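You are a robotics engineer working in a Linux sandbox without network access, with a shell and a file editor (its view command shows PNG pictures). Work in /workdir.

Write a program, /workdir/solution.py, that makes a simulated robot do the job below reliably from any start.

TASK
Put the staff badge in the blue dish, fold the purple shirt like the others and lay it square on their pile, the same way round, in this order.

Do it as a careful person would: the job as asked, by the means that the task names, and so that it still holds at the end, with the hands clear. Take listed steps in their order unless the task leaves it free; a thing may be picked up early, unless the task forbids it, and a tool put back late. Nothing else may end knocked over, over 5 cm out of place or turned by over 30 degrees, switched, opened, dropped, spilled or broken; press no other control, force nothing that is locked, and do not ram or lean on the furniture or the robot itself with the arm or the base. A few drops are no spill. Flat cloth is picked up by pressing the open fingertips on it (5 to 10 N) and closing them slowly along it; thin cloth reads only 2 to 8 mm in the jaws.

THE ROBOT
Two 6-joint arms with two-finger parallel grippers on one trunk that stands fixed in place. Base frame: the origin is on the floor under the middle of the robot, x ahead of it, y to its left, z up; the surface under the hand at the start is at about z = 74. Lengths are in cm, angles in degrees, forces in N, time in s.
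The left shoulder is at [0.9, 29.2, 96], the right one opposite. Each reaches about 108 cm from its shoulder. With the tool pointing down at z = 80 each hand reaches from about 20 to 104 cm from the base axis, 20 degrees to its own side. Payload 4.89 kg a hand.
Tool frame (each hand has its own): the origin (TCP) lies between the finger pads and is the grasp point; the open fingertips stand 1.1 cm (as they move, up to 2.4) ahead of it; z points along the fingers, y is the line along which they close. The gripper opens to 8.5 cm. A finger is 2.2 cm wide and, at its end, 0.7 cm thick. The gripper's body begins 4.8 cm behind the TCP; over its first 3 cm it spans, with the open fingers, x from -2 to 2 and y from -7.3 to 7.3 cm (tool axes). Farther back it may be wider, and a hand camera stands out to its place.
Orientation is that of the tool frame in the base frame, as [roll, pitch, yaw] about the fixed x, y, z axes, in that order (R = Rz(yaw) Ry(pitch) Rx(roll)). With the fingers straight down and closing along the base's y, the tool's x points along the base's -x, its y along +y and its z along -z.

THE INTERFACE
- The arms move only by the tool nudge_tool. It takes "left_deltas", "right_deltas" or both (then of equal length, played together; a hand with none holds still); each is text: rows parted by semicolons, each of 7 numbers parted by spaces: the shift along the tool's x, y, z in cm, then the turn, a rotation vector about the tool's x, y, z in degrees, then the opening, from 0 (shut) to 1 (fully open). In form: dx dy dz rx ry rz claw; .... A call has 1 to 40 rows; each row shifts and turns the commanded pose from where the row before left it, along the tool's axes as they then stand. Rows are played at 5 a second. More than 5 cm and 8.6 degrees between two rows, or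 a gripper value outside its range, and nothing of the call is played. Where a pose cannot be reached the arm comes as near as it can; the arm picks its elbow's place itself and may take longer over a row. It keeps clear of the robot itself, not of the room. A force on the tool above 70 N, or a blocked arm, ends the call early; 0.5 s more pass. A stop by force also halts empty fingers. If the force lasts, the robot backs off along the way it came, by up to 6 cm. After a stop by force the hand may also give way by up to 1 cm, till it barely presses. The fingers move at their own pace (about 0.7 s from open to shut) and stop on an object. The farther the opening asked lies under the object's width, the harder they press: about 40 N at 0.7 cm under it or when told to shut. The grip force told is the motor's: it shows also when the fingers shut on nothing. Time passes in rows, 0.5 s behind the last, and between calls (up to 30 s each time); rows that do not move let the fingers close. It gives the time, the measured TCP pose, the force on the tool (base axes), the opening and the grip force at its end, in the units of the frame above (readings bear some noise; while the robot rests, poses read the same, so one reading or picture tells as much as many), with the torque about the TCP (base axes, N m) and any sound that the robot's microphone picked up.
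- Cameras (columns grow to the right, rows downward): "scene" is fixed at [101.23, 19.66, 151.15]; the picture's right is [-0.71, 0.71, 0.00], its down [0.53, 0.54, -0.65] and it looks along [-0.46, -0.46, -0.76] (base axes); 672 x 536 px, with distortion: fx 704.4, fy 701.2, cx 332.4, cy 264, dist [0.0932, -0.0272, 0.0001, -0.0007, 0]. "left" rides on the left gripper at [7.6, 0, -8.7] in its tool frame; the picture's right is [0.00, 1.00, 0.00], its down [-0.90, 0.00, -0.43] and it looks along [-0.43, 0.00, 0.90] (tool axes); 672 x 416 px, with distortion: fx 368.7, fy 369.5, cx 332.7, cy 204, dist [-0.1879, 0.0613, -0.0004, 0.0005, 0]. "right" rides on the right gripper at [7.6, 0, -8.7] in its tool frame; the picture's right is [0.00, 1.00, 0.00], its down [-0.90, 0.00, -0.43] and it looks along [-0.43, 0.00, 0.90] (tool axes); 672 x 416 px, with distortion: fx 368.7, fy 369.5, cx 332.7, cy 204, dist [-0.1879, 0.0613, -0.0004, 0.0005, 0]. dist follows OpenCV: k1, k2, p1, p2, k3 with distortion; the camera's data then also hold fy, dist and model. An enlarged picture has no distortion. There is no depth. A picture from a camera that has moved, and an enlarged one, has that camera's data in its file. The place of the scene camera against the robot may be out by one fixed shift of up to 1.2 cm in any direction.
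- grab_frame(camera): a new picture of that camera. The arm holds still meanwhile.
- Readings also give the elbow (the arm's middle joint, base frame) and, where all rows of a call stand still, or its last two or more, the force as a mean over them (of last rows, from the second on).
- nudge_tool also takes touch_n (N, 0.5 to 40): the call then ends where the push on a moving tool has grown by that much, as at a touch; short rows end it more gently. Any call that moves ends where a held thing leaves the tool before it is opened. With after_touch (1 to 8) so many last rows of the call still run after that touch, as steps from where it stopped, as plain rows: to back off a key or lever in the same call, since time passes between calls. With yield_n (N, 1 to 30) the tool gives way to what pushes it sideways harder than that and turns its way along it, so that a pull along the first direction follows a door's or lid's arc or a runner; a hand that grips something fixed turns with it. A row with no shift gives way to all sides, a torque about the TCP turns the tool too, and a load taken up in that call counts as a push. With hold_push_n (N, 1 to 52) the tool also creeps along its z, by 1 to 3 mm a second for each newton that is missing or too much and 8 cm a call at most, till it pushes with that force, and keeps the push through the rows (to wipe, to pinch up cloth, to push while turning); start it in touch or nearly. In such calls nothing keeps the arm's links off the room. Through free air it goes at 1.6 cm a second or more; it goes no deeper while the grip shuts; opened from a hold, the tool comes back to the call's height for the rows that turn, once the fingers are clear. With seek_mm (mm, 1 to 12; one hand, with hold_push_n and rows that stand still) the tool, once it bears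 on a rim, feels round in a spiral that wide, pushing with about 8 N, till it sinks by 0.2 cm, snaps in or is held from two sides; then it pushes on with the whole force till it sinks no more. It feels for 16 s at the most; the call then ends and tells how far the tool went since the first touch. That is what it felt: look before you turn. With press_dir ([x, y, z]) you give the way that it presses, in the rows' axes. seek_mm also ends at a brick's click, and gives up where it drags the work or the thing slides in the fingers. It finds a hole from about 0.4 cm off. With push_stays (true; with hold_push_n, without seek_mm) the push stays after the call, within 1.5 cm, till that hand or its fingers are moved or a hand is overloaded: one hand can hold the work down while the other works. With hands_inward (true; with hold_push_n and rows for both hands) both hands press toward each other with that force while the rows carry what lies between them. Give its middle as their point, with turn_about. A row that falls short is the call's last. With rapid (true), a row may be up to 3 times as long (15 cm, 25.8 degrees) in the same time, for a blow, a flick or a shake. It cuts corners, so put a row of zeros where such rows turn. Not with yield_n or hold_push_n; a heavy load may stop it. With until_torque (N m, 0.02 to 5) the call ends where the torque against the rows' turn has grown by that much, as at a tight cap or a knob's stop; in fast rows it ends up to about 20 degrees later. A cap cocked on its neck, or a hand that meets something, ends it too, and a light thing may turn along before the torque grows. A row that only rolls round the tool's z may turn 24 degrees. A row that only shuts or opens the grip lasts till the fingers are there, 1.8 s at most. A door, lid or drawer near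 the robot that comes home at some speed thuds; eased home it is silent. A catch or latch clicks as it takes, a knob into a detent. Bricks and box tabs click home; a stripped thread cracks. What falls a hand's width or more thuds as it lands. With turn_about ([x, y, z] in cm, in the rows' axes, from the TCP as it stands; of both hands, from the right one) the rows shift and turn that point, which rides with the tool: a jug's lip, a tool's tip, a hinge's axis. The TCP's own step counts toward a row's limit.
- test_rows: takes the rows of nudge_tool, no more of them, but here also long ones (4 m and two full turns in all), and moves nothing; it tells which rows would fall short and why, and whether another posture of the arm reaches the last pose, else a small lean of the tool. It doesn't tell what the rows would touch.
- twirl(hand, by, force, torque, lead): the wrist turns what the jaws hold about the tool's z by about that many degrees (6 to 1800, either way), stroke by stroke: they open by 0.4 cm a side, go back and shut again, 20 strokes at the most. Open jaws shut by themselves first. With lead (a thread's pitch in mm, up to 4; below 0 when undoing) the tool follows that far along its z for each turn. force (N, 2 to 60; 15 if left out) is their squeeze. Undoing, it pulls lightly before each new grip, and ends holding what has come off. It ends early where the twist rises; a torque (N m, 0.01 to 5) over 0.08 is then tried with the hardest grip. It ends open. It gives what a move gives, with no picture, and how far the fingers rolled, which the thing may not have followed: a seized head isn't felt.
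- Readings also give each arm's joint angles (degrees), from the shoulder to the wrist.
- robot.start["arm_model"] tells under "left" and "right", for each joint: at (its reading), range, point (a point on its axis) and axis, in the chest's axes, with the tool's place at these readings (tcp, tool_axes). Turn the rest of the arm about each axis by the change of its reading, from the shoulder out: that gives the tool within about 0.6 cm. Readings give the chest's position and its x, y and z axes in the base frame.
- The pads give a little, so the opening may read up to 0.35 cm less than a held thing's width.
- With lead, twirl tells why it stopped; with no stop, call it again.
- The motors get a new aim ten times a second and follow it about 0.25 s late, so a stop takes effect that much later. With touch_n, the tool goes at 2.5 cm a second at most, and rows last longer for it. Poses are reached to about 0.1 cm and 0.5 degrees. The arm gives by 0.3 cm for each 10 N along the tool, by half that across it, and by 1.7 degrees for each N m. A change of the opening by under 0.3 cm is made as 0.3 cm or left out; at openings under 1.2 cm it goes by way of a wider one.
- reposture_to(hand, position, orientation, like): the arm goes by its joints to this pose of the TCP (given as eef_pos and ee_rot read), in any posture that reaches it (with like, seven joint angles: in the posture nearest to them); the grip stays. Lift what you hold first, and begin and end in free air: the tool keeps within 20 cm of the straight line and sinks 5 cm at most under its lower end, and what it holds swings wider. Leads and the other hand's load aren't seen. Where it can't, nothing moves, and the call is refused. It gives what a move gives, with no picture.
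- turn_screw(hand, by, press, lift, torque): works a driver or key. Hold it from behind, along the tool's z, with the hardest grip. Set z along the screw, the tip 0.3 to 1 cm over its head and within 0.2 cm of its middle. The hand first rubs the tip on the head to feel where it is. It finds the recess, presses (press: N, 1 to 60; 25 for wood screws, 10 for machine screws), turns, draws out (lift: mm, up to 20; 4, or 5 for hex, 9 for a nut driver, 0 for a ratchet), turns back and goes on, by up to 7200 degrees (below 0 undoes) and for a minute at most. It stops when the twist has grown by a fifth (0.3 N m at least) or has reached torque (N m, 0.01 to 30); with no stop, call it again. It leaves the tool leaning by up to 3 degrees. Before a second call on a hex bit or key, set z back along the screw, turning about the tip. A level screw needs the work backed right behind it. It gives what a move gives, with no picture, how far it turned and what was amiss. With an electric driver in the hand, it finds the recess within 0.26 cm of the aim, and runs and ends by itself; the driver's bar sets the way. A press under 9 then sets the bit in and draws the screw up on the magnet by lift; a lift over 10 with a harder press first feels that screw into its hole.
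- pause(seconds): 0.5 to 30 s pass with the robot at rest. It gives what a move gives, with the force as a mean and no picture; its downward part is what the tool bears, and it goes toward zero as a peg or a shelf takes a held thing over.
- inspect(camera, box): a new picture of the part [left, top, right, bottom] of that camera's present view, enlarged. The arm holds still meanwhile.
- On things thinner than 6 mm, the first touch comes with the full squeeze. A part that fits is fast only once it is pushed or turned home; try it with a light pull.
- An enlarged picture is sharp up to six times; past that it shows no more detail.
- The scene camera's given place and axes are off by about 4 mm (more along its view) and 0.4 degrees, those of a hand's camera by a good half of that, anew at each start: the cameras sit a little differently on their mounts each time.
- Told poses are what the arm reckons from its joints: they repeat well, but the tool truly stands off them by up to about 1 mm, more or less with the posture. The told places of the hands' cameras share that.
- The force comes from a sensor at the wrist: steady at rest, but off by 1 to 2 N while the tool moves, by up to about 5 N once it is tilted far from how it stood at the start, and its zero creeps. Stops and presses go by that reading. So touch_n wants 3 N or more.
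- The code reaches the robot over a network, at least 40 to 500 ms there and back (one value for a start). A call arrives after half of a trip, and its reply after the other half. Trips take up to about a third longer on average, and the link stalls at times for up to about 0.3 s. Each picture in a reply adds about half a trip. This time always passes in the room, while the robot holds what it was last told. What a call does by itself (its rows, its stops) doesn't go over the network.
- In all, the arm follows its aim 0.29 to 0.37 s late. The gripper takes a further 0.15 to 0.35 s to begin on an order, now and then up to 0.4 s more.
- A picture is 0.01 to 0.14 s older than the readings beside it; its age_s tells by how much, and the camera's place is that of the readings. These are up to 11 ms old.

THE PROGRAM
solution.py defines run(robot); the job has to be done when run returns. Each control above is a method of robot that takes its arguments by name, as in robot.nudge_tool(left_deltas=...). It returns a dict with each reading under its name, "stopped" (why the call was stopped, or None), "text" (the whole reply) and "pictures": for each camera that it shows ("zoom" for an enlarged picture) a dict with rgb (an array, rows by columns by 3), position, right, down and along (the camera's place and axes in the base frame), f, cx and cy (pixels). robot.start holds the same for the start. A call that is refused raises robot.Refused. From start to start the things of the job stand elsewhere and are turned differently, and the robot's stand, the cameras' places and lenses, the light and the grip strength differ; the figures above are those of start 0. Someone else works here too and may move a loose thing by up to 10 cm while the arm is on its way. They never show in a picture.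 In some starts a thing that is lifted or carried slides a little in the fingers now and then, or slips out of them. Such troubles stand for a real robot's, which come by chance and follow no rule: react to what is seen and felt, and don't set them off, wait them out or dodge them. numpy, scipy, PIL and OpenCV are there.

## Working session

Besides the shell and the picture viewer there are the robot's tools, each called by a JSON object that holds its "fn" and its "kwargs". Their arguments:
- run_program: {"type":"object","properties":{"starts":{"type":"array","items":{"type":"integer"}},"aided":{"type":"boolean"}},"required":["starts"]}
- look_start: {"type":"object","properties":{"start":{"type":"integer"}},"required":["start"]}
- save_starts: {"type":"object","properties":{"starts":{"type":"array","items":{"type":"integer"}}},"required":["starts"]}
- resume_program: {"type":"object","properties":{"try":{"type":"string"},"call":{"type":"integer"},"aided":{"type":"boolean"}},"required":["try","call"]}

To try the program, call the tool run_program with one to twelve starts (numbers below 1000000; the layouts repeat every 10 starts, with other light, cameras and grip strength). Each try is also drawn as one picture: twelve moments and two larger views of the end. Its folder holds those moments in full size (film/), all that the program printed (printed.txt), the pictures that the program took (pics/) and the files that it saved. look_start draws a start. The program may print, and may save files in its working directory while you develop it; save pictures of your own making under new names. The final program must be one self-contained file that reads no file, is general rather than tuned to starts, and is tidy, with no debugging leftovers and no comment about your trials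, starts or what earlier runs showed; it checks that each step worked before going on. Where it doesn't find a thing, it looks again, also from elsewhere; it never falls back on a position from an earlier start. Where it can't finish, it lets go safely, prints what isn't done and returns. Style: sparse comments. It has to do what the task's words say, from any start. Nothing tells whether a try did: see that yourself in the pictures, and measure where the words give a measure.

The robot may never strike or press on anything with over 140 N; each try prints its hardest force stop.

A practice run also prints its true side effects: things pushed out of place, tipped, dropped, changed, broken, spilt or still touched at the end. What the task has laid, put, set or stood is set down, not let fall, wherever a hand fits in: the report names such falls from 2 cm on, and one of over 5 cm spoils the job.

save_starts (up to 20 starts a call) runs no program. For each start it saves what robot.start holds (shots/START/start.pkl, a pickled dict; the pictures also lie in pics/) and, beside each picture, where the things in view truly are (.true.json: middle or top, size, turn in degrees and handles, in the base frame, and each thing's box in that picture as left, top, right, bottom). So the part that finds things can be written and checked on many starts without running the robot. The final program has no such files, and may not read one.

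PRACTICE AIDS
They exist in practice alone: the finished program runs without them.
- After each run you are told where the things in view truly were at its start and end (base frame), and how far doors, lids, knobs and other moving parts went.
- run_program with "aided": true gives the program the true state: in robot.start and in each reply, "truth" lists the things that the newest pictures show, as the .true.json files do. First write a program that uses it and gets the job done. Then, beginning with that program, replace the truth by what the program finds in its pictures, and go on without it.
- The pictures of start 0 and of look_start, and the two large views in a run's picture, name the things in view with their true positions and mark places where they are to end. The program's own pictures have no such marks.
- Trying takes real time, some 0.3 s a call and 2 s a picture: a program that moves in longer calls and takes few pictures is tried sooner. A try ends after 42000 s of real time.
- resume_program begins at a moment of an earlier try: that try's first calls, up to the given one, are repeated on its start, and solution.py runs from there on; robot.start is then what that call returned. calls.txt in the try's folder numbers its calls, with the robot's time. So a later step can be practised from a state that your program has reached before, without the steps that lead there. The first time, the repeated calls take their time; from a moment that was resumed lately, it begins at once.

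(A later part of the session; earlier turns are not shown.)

```bash
cd /workdir && cut -c1-260 runs/007_start0/printed.txt | head -70; ls runs/007_start0/pics runs/007_start0/film
```

```text
variant 0 /workdir/runs/007_start0
close test 0.05 0.0 2.6 0.0
close test 0.05 1.0 2.6 8.51
close test 0.1 0.0 2.4 0.0
close test 0.1 1.0 1.6 8.51
close test 0.2 0.0 1.6 0.0
close test 0.2 1.0 1.6 8.51
close test 0.3 0.0 1.7 0.0
close test 0.3 1.0 1.7 8.51
close test 0.5 0.0 1.6 0.0
close test 0.5 1.0 1.7 8.48
survey real=71 t=21.1 | l [ 52.   32.  112.1] w=8.48 F=[0.8, 0.6, 0.6] | r [ 65.4 -24.  113.1] w=8.51 F=[-0.1, -0.5, 0.1]
b above real=83 t=24.1 | l [ 52.1  32.  112. ] w=8.48 F=[0.8, 0.7, 1.0] | r [69.2 -2.8 79.6] w=5.96 F=[-0.7, -0.2, -0.3]
b down real=87 t=25.5 | l [ 52.1  32.  112. ] w=8.48 F=[0.7, 0.7, 1.0] | r [69.3 -2.7 76.6] w=5.96 F=[-0.7, -0.6, -0.2]
b shut real=96 t=27.8 | l [ 52.1  32.  112. ] w=8.48 F=[0.6, 0.5, 1.0] | r [69.3 -2.7 76.6] w=3.39 F=[-0.8, -0.3, -0.2]
lean 20
b carry real=122 t=32.8 | l [ 52.1  32.  112. ] w=8.48 F=[0.4, 0.8, 0.8] | r [ 76.3 -45.   79.2] w=3.39 F=[-0.6, -0.1, -0.7]
b set real=128 t=34.0 | l [ 52.1  32.  112. ] w=8.48 F=[0.5, 1.4, 0.7] | r [ 76.4 -45.   79.1] w=3.39 F=[-0.7, 0.5, 0.2] STOP stopped in row 3 (right hand): the force on the tool changed by as much as was asked; the commanded pose now lies on the row's line, a
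b open real=136 t=35.4 | l [ 52.1  32.  112. ] w=8.48 F=[0.6, 1.2, 0.8] | r [ 76.4 -45.   79.1] w=4.48 F=[-0.9, 0.4, -0.6]
b up real=144 t=37.4 | l [ 52.1  32.  112. ] w=8.48 F=[0.4, 1.3, 0.9] | r [ 76.4 -40.   96.1] w=4.48 F=[-1.1, 0.2, -0.1]
above real=194 t=42.4 | l [ 40.3  15.7 124. ] w=8.48 F=[2.4, -0.1, 0.4] | r [77.  -9.5 79.9] w=4.48 F=[-0.6, 0.1, 0.0]
press real=311 t=44.2 | l [ 40.3  15.7 124. ] w=8.48 F=[2.5, -0.2, 0.1] | r [77.  -9.5 76.6] w=4.48 F=[-0.1, -0.1, 2.3]
shut real=448 t=45.9 | l [ 40.3  15.7 124. ] w=8.48 F=[2.4, -0.1, 0.5] | r [77.1 -9.5 76.8] w=0.45 F=[0.2, 0.0, 4.1]
hang real=753 t=51.3 | l [ 40.3  15.7 124. ] w=8.48 F=[2.2, 0.5, 0.5] | r [ 63.9  -7.4 169.8] w=0.36 F=[2.4, -3.6, -1.9]
   truth {'centre': [67.5, -6.2, 133.8], 'corners': [[71.0, 1.7, 116.5], [56.0, -1.9, 147.2], [67.5, -14.8, 116.0], [73.4, -10.7, 118.7]], 'top_z': 172.4, 'own_corners': [[61.3, -11.1, 99.0], [70.9, -2.2, 120.1], [66.0, -6.5, 168.3], [73.4, -2.0, 107.3]], 'lie
pre real=880 t=54.7 | l [ 67.    2.5 113.6] w=8.48 F=[2.0, -0.6, 0.6] | r [ 63.9  -7.4 169.8] w=0.36 F=[2.5, -2.6, -1.4]
   truth {'centre': [68.2, -6.5, 133.8], 'corners': [[72.2, 1.0, 115.3], [56.5, -1.2, 147.0], [62.7, -13.2, 99.8], [73.7, -14.0, 110.5]], 'top_z': 172.4, 'own_corners': [[63.6, -12.9, 99.0], [71.5, -2.6, 120.1], [66.1, -6.5, 168.3], [74.4, -2.4, 107.3]], 'lies
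in real=954 t=56.5 | l [ 74.4  -2.5 108.8] w=8.48 F=[1.4, -0.3, 1.4] | r [ 63.9  -7.4 169.8] w=0.36 F=[2.7, -2.5, -1.3]
shut real=1052 t=58.3 | l [ 74.6  -2.6 108.7] w=0.00 F=[1.3, -0.2, 0.9] | r [ 63.9  -7.4 169.8] w=0.36 F=[2.5, -2.9, -1.5]
spread real=1195 t=61.5 | l [ 80.1  30.4 133.9] w=0.00 F=[1.5, 0.5, 0.4] | r [ 80.1 -38.2 134. ] w=0.36 F=[0.2, -2.0, -1.4]
   truth {'centre': [83.3, -38.4, 96.4], 'corners': [[70.4, -28.6, 74.5], [73.0, -40.8, 79.9], [84.0, -47.3, 77.7], [94.4, -31.6, 74.3]], 'top_z': 135.2, 'own_corners': [[70.4, -28.8, 74.2], [89.1, -39.1, 82.3], [81.3, -38.2, 131.4], [91.0, -31.0, 75.4]], 'lie
far real=1348 t=64.7 | l [101.   30.3 116.1] w=0.00 F=[1.7, -0.2, 0.7] | r [101.1 -38.3 116.1] w=0.36 F=[0.2, -1.9, -1.2]
   truth {'centre': [95.8, -38.6, 84.7], 'corners': [[111.6, -27.9, 91.4], [69.2, -29.5, 74.2], [85.6, -49.7, 74.1], [104.4, -46.8, 83.6]], 'top_z': 117.3, 'own_corners': [[70.3, -29.0, 74.2], [92.7, -41.4, 75.6], [102.2, -38.3, 113.5], [91.3, -30.8, 75.0]], '
lay real=1676 t=69.2 | l [64.5 30.2 80.1] w=0.00 F=[-0.1, 0.4, 0.7] | r [ 64.8 -38.1  80. ] w=0.36 F=[-2.0, -0.4, -0.8] STOP stopped in row 18 (left hand): the force on the tool passed its limit at 70 N (the readings are from after the stop); the commanded pos
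   truth {'centre': [86.1, -38.7, 76.4], 'corners': [[68.2, -29.7, 74.2], [62.4, -39.3, 77.2], [100.1, -48.1, 76.8], [102.4, -27.1, 76.8]], 'top_z': 80.9, 'own_corners': [[69.3, -29.2, 74.2], [91.0, -41.3, 75.1], [63.7, -38.9, 77.3], [90.2, -30.5, 74.3]], 'lie
sleeve real=2165 t=73.2 | l [64.5 30.2 80.1] w=0.00 F=[0.0, 0.5, 0.4] | r [64.6  0.4 78.3] w=0.36 F=[0.9, -0.7, -0.1] ## stops so far: 1, the hardest at 70 N
open real=2250 t=74.8 | l [64.5 30.2 80.1] w=0.00 F=[0.0, 0.3, 1.0] | r [64.6  0.4 78.3] w=3.36 F=[0.5, -0.6, -0.2] ## stops so far: 1, the hardest at 70 N
away real=2275 t=77.6 | l [64.5 30.2 80.1] w=0.00 F=[-0.5, 0.7, 0.4] | r [ 65.5 -21.  109.8] w=3.36 F=[1.2, 0.4, -0.4] ## stops so far: 1, the hardest at 70 N
   truth {'centre': [83.3, -27.4, 75.9], 'corners': [[65.3, 2.4, 74.6], [62.6, 1.3, 74.9], [84.5, -49.0, 75.9], [101.6, -21.2, 76.3]], 'top_z': 81.8, 'own_corners': [[69.2, -29.1, 74.2], [91.4, -39.7, 75.7], [64.4, 2.4, 75.2], [89.0, -29.7, 74.1]], 'lies_open'
sleeve real=2288 t=81.2 | l [64.5 -8.5 78.4] w=0.00 F=[0.1, -0.3, 0.2] | r [ 65.5 -21.1 109.8] w=3.36 F=[0.5, 0.1, -0.4] ## stops so far: 1, the hardest at 70 N
open real=2294 t=82.8 | l [64.5 -8.5 78.4] w=3.39 F=[0.2, -0.3, 0.7] | r [ 65.5 -21.  109.8] w=3.36 F=[0.4, -0.2, -0.4] ## stops so far: 1, the hardest at 70 N
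away real=2301 t=85.6 | l [ 65.5  13.  109.8] w=3.39 F=[0.5, 0.2, 0.4] | r [ 65.5 -21.  109.8] w=3.36 F=[0.4, 0.0, -0.3] ## stops so far: 1, the hardest at 70 N
   truth {'centre': [83.3, -27.4, 75.9], 'corners': [[65.3, 2.4, 74.6], [62.6, 1.3, 74.9], [84.5, -49.0, 75.9], [101.6, -21.2, 76.3]], 'top_z': 81.8, 'own_corners': [[69.2, -29.1, 74.2], [91.4, -39.7, 75.7], [64.4, 2.4, 75.2], [89.0, -29.7, 74.1]], 'lies_open'
   WARN over left spare -9.5 wall 78.0 [  8.  22.   0.  81.  70. -75.] [ 14.  87.  75. 101.  71.   1.]
   WARN over right spare -2.5 wall 9.9 [ -5.  18.   0.  76.  70. -95.] [-1. 85. 80. 99. 70. -9.]
over real=2310 t=88.6 | l [89.9  0.7 94.3] w=4.09 F=[0.3, 0.0, 0.8] | r [ 90.9 -26.   93.6] w=4.09 F=[-0.5, 0.2, -0.4] ## left hand out of reach, approached as far as the arm can: row 9 (row 9: joint 3 at its end (1 is at the shoulder); short by 1.4 cm and 3.0
   WARN press left spare -8.3 wall 78.0 [ 13.  77.   0.  82.  71. -51.] [ 14.  89.   0.  94.  71. -49.]
   WARN press right spare -1.3 wall 10.0 [ -4.  58.   0.  84.  70. -72.] [ -4.  87.  37.  94.  70. -72.]
press real=2319 t=90.7 | l [90.2  0.6 93.7] w=4.48 F=[0.3, 0.8, 1.5] | r [ 91.6 -26.2  92.5] w=4.48 F=[0.2, 0.1, 0.2] ## left hand out of reach, approached as far as the arm can: row 1 (row 1: joint 3 at its end (1 is at the shoulder); short by 0.7 cm and 0.0 
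   WARN shut left spare -0.0 wall 82.7 [ 13.  76.   0.  81.  70. -51.] [ 13.  76.   0.  81.  70. -51.]
shut real=2324 t=92.5 | l [90.2  0.6 93.8] w=0.00 F=[0.5, 0.1, 1.7] | r [ 91.6 -26.2  92.6] w=0.00 F=[1.1, 0.0, 0.3] ## stops so far: 1, the hardest at 70 N
   WARN lift left spare -20.4 wall 77.7 [ 13.  32.   0.  78.  70. -65.] [ 23.  75.  30. 107.  85. -50.]
   WARN lift right spare -14.7 wall 9.9 [ -8.  11.   0.  69.  64. -89.] [ -4.  73.  59. 108.  70. -71.]
lift real=2328 t=93.6 | l [90.2  0.5 93.9] w=0.00 F=[1.2, 0.6, 0.7] | r [ 94.7 -26.5  95.1] w=0.00 F=[-0.4, 1.3, -0.5] ## left hand out of reach, approached as far as the arm can: row 1 (row 1: joint 3 at its end (1 is at the shoulder); short by 4.2 cm and 0.0
   truth {'centre': [83.3, -27.4, 75.9], 'corners': [[65.3, 2.4, 74.6], [62.6, 1.3, 74.9], [84.5, -49.0, 75.9], [101.6, -21.2, 76.3]], 'top_z': 81.8, 'own_corners': [[69.2, -29.1, 74.2], [91.4, -39.7, 75.7], [64.4, 2.4, 75.2], [89.0, -29.7, 74.1]], 'lies_open'
carry real=2349 t=98.7 | l [ 83.1  40.7 133.9] w=0.00 F=[2.4, 0.6, 1.0] | r [ 82.8  17.  134.2] w=0.00 F=[1.8, -2.0, 0.8] ## stops so far: 1, the hardest at 70 N
   truth {'centre': [83.3, -27.4, 75.9], 'corners': [[65.3, 2.4, 74.6], [62.6, 1.3, 74.9], [84.5, -49.0, 75.9], [101.6, -21.2, 76.3]], 'top_z': 81.8, 'own_corners': [[69.2, -29.1, 74.2], [91.4, -39.7, 75.7], [64.4, 2.4, 75.2], [89.0, -29.7, 74.1]], 'lies_open'
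lay real=2364 t=102.6 | l [ 60.9  40.7 106. ] w=0.00 F=[1.2, 0.2, 1.5] | r [ 61.1  17.  105.9] w=0.00 F=[1.8, -1.3, 0.1] ## stops so far: 1, the hardest at 70 N
   truth {'centre': [83.3, -27.4, 75.9], 'corners': [[65.3, 2.4, 74.6], [62.6, 1.3, 74.9], [84.5, -49.0, 75.9], [101.6, -21.2, 76.3]], 'top_z': 81.8, 'own_corners': [[69.2, -29.1, 74.2], [91.4, -39.7, 75.7], [64.4, 2.4, 75.2], [89.0, -29.7, 74.1]], 'lies_open'
lay real=2379 t=106.6 | l [92.  40.7 81. ] w=0.00 F=[1.1, 0.3, 0.9] | r [91.9 17.1 81. ] w=0.00 F=[1.2, -0.8, -0.1] ## stops so far: 1, the hardest at 70 N
open real=2387 t=108.2 | l [91.9 40.7 81. ] w=2.60 F=[1.0, 0.5, 0.7] | r [91.9 17.2 81. ] w=2.55 F=[1.4, -2.0, 2.1] ## stops so far: 1, the hardest at 70 N
away real=2400 t=111.8 | l [ 72.2  28.8 112.3] w=2.60 F=[-0.2, 0.8, 1.0] | r [ 57.    0.4 104.3] w=2.60 F=[0.7, 0.0, -0.3] ## stops so far: 1, the hardest at 70 N
   truth {'centre': [83.3, -27.4, 75.9], 'corners': [[65.3, 2.4, 74.6], [62.6, 1.3, 74.9], [84.5, -49.0, 75.9], [101.6, -21.2, 76.3]], 'top_z': 81.8, 'own_corners': [[69.2, -29.1, 74.2], [91.4, -39.7, 75.7], [64.4, 2.4, 75.2], [89.0, -29.7, 74.1]], 'lies_open'
runs/007_start0/film:
00_0s.png
01_11s.png
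02_21s.png
03_34s.png
04_51s.png
05_62s.png
06_62s.png
07_69s.png
08_81s.png
09_94s.png
10_103s.png
11_112s.png

runs/007_start0/pics:
000_left.json
000_left.png
000_right.json
000_right.png
000_scene.json
000_scene.png
016_right.json
016_right.png
026_right.json
026_right.png
029_left.json
029_left.png
030_zoom.json
030_zoom.png
031_zoom.json
031_zoom.png
036_left.json
036_left.png
038_left.json
038_left.png
044_scene.json
044_scene.png
045_left.json
045_left.png
046_right.json
046_right.png
048_scene.json
048_scene.png
050_scene.json
050_scene.png
051_left.json
051_left.png
052_right.json
052_right.png
057_right.json
057_right.png
062_right.json
062_right.png
063_left.json
063_left.png
066_left.json
066_left.png
067_right.json
067_right.png
071_scene.json
071_scene.png
072_left.json
072_left.png
073_right.json
073_right.png
075_scene.json
075_scene.png
077_scene.json
077_scene.png
082_left.json
082_left.png
083_right.json
083_right.png
```

View /workdir/runs/007_start1/film.png

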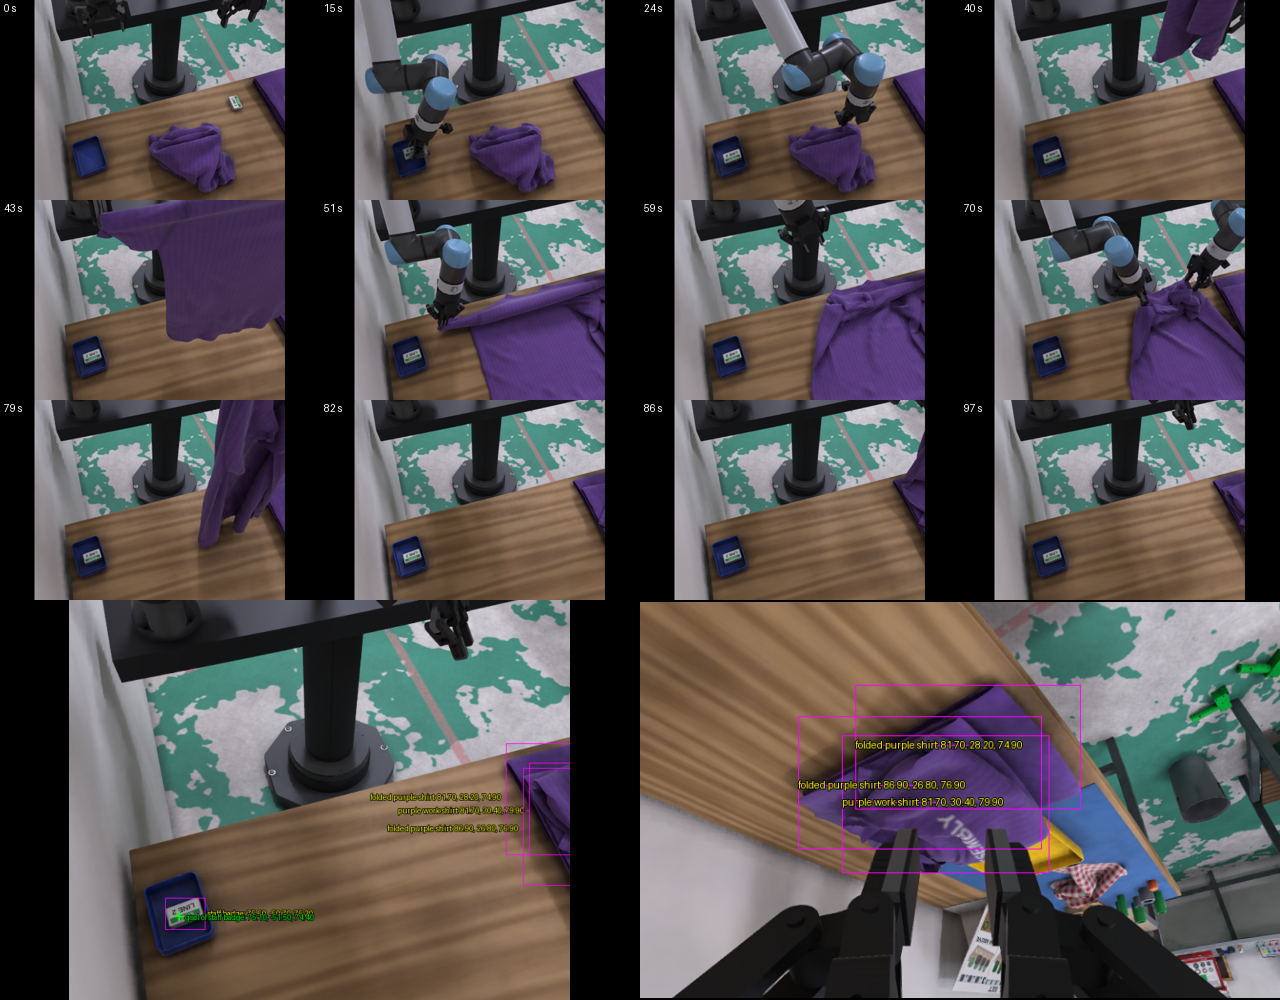

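```bash
cd /workdir && for s in 1 5 10 15 21 25 30; do ls runs/007_start$s/pics/*.png | xargs -n1 basename | tr '\n' ' '; echo; done; cat dev/mont.py; for s in 1 5 10 15 21; do python3 dev/mont.py tmp/m$s.png 3 660 $(ls runs/007_start$s/pics/*.png | tail -n +7 | grep -v scene | tail -n 12); done
```

```text
000_left.png 000_right.png 000_scene.png 002_right.png 012_right.png 019_left.png 021_left.png 026_scene.png 027_left.png 028_right.png 030_scene.png 032_scene.png 033_left.png 034_right.png 039_right.png 044_right.png 045_left.png 048_left.png 049_right.png 054_scene.png 055_left.png 056_right.png 058_scene.png 060_scene.png 065_left.png 066_right.png 
000_left.png 000_right.png 000_scene.png 002_right.png 012_right.png 019_left.png 021_left.png 027_scene.png 028_left.png 029_right.png 031_scene.png 033_scene.png 034_left.png 035_right.png 040_right.png 045_right.png 046_left.png 049_left.png 050_right.png 056_scene.png 057_left.png 058_right.png 060_scene.png 062_scene.png 067_left.png 068_right.png 
000_left.png 000_right.png 000_scene.png 002_right.png 012_right.png 019_left.png 021_left.png 027_scene.png 028_left.png 029_right.png 031_scene.png 033_scene.png 034_left.png 035_right.png 040_right.png 046_right.png 047_left.png 050_left.png 051_right.png 056_scene.png 057_left.png 058_right.png 060_scene.png 062_scene.png 067_left.png 068_right.png 
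000_left.png 000_right.png 000_scene.png 002_right.png 012_right.png 020_left.png 022_left.png 028_scene.png 029_left.png 030_right.png 032_scene.png 034_scene.png 035_left.png 036_right.png 041_right.png 046_right.png 048_left.png 050_left.png 051_right.png 057_scene.png 058_left.png 059_right.png 061_scene.png 063_scene.png 068_left.png 069_right.png 
000_left.png 000_right.png 000_scene.png 002_right.png 012_right.png 019_left.png 021_left.png 026_scene.png 027_left.png 028_right.png 030_scene.png 033_scene.png 034_left.png 035_right.png 040_right.png 046_right.png 047_left.png 049_left.png 050_right.png 056_scene.png 057_left.png 058_right.png 060_scene.png 062_scene.png 067_left.png 068_right.png 
000_left.png 000_right.png 000_scene.png 002_right.png 012_right.png 019_left.png 021_left.png 027_scene.png 028_left.png 029_right.png 035_right.png 036_left.png 039_left.png 040_right.png 046_scene.png 047_left.png 048_right.png 050_scene.png 052_scene.png 057_right.png 058_left.png 
000_left.png 000_right.png 000_scene.png 002_right.png 012_right.png 020_left.png 022_left.png 028_scene.png 029_left.png 030_right.png 037_right.png 038_left.png 040_left.png 041_right.png 047_scene.png 048_left.png 049_right.png 051_scene.png 053_scene.png 058_right.png 059_left.png 
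import sys, cv2, numpy as np, os
def mont(files, out, cols=2, w=672):
    ims=[]
    for f in files:
        im=cv2.imread(f) if isinstance(f,str) else f
        im=cv2.resize(im,(w,int(im.shape[0]*w/im.shape[1])),interpolation=cv2.INTER_AREA)
        if isinstance(f,str): cv2.putText(im,os.path.basename(f)[:-4],(4,16),0,0.55,(0,255,255),2)
        ims.append(im)
    rows=[]
    for i in range(0,len(ims),cols):
        r=ims[i:i+cols]; h=max(x.shape[0] for x in r)
        r=[np.pad(x,((0,h-x.shape[0]),(0,0),(0,0))) for x in r]
        r+= [np.zeros_like(r[0])]*(cols-len(r))
        rows.append(np.hstack(r))
    cv2.imwrite(out,np.vstack(rows))
if __name__=="__main__":
    mont(sys.argv[4:],sys.argv[1],int(sys.argv[2]),int(sys.argv[3]))
```

View /workdir/tmp/m1.png

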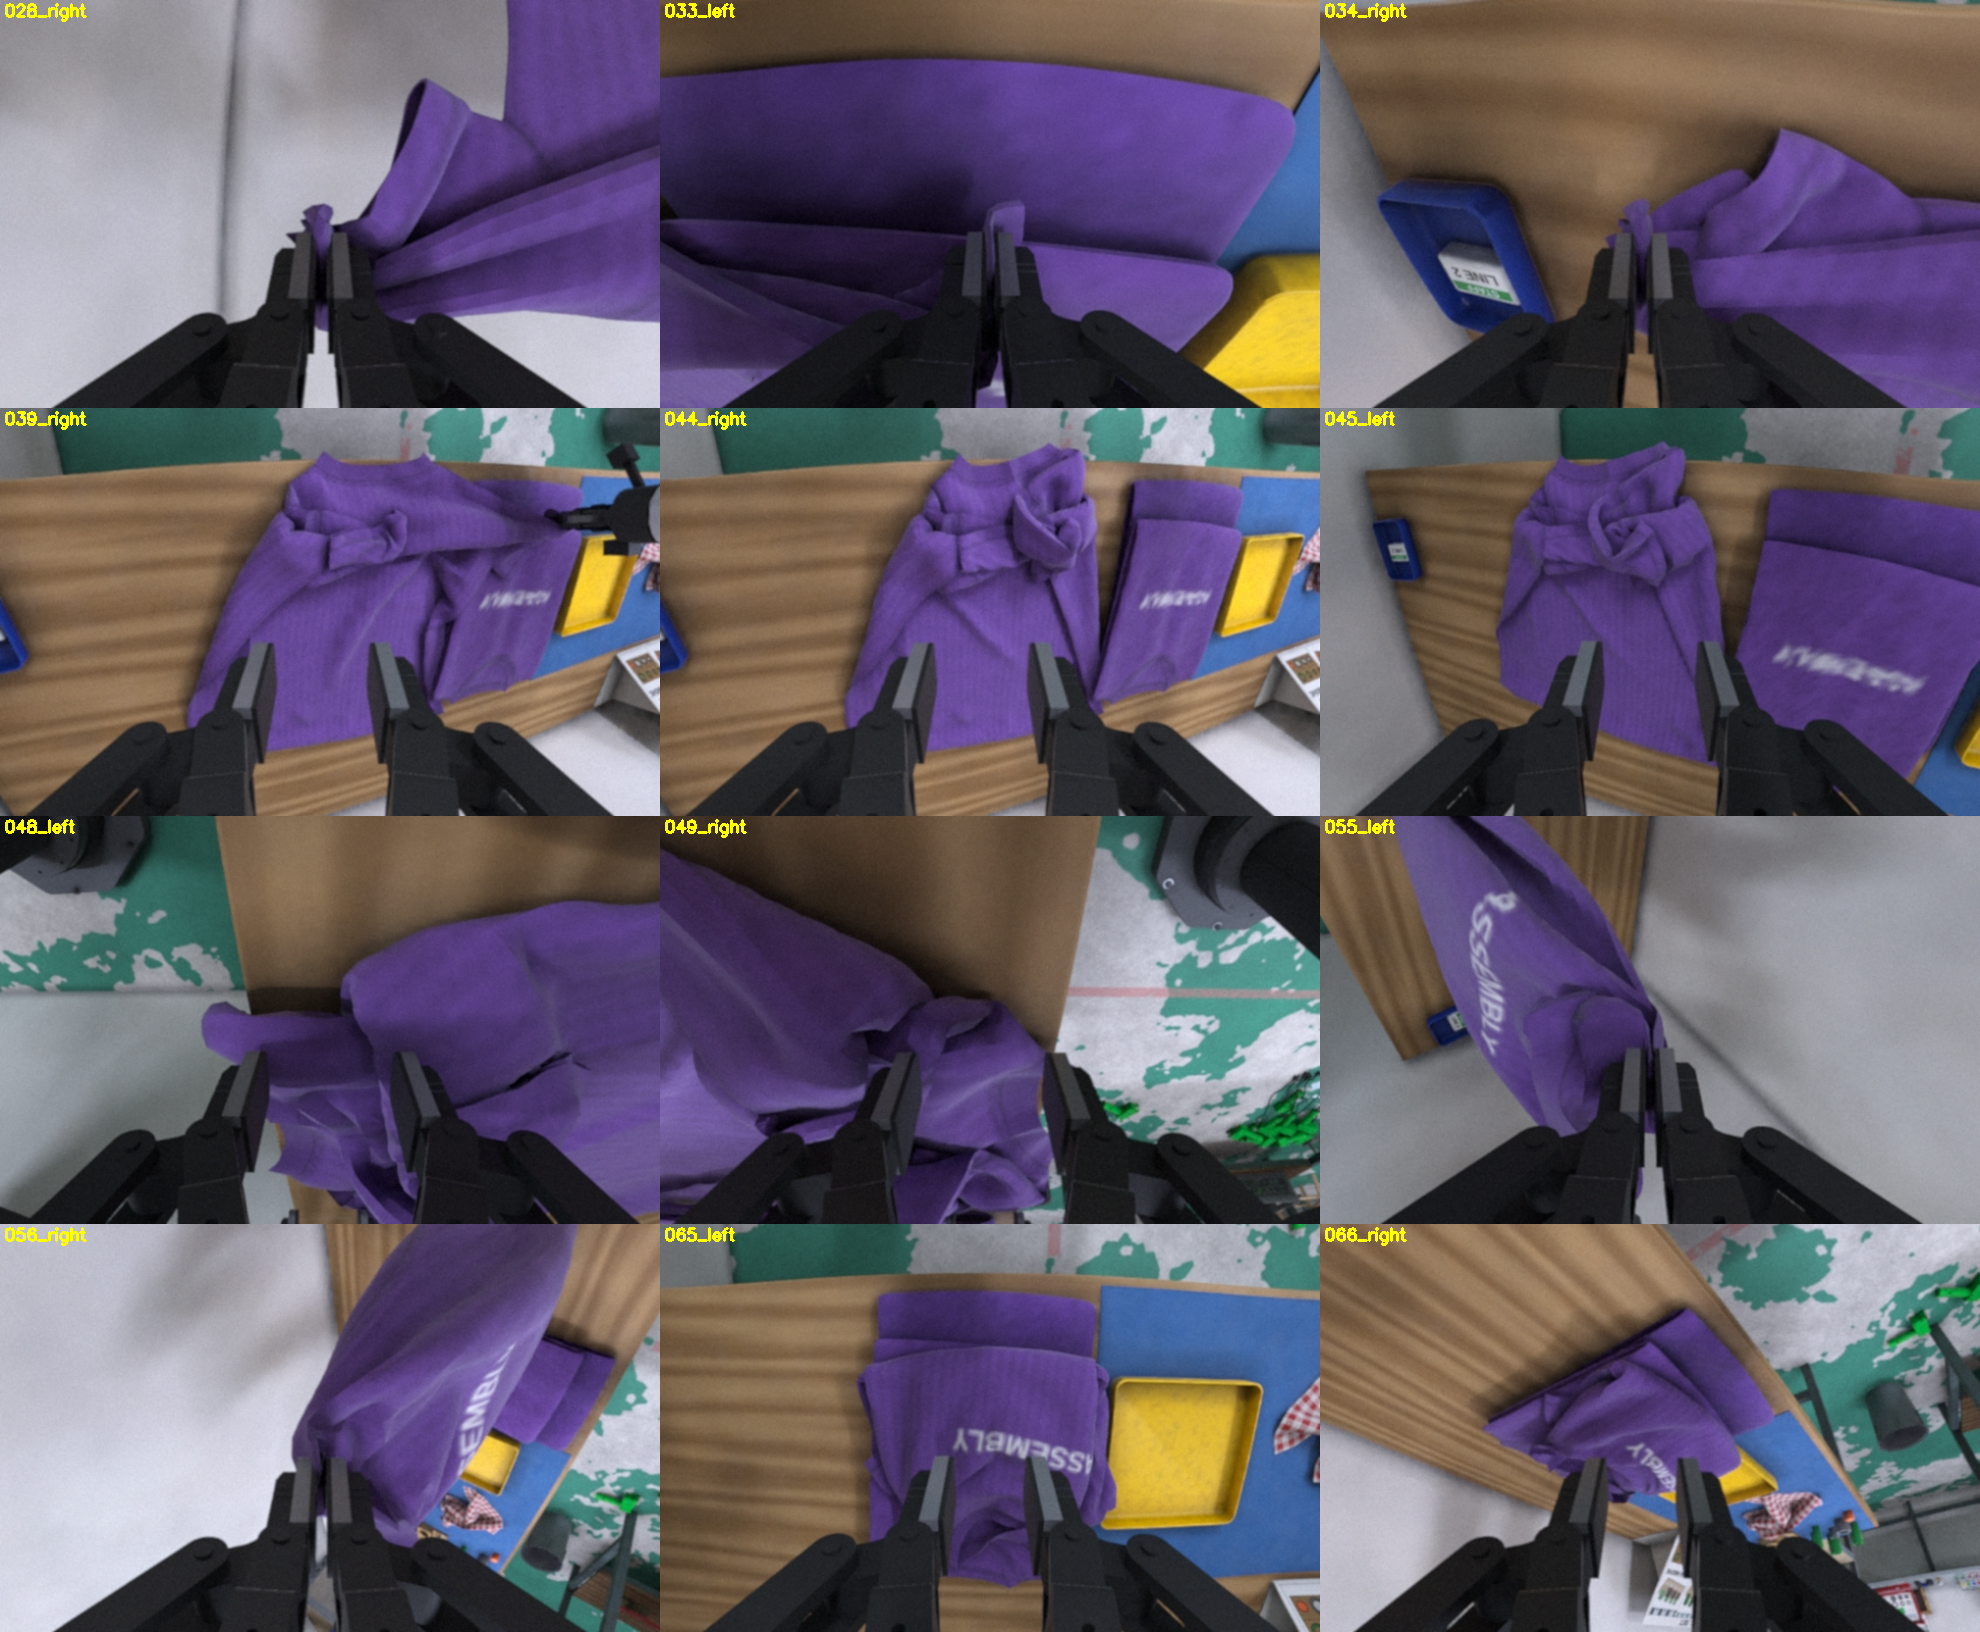

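View /workdir/tmp/m15.png

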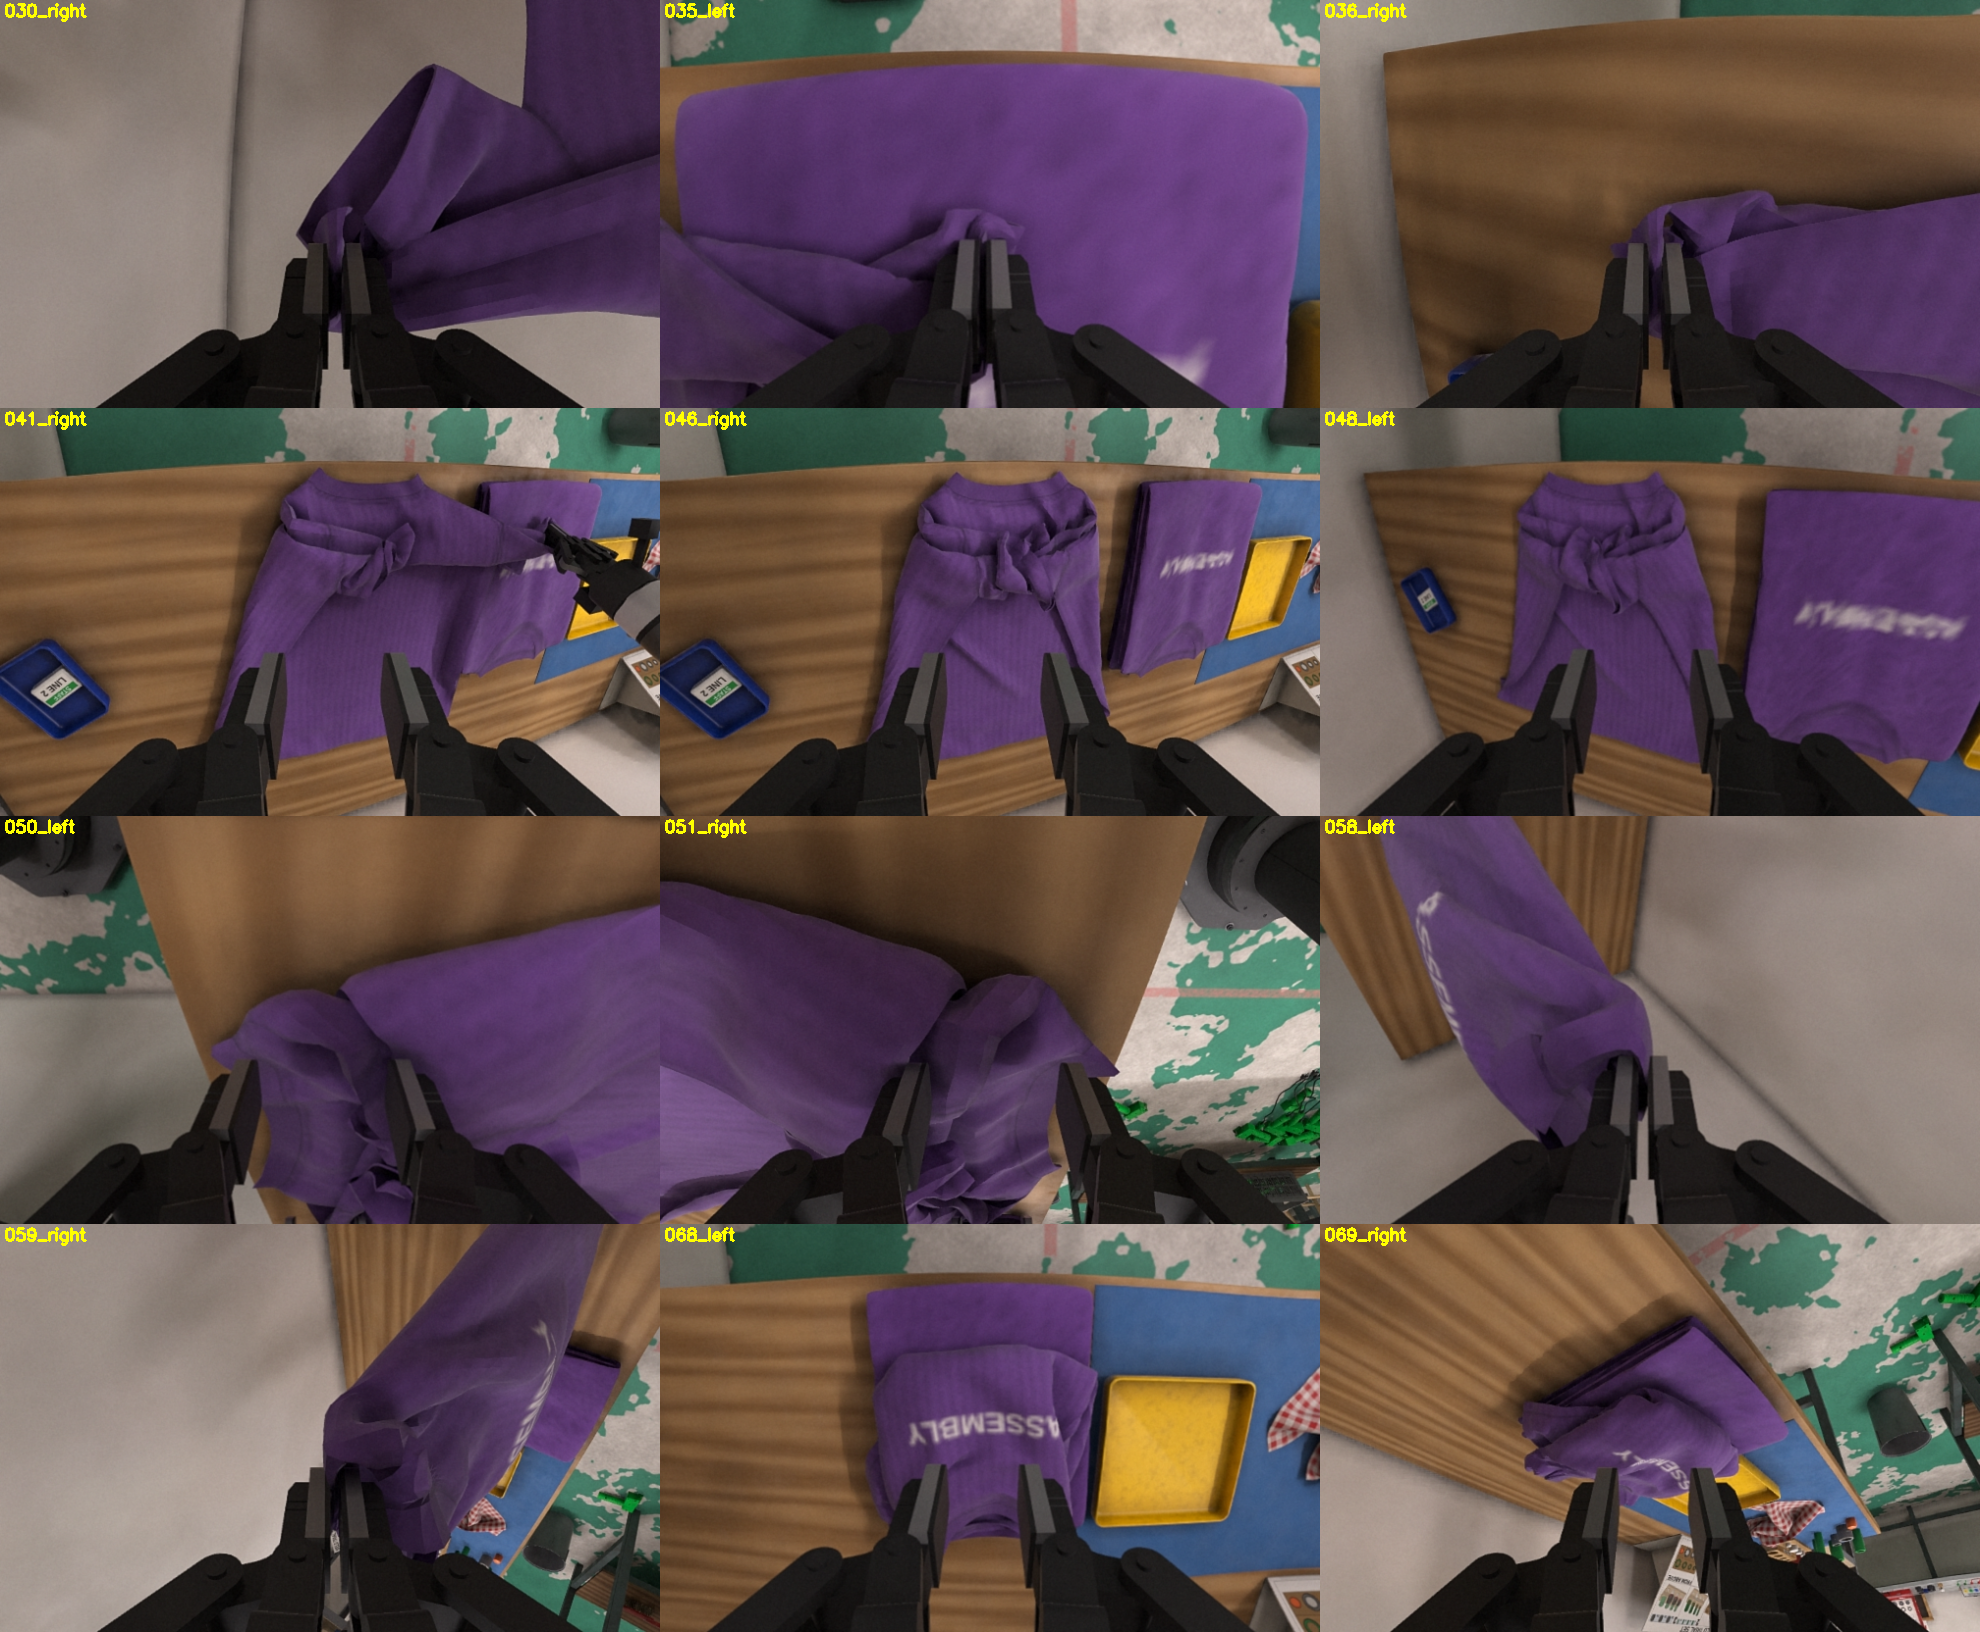

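```bash
cd /workdir && python3 dev/mont.py tmp/m30.png 3 660 $(ls runs/007_start30/pics/*.png | tail -n +6 | tail -n 15)
```

```text
(no output)
```

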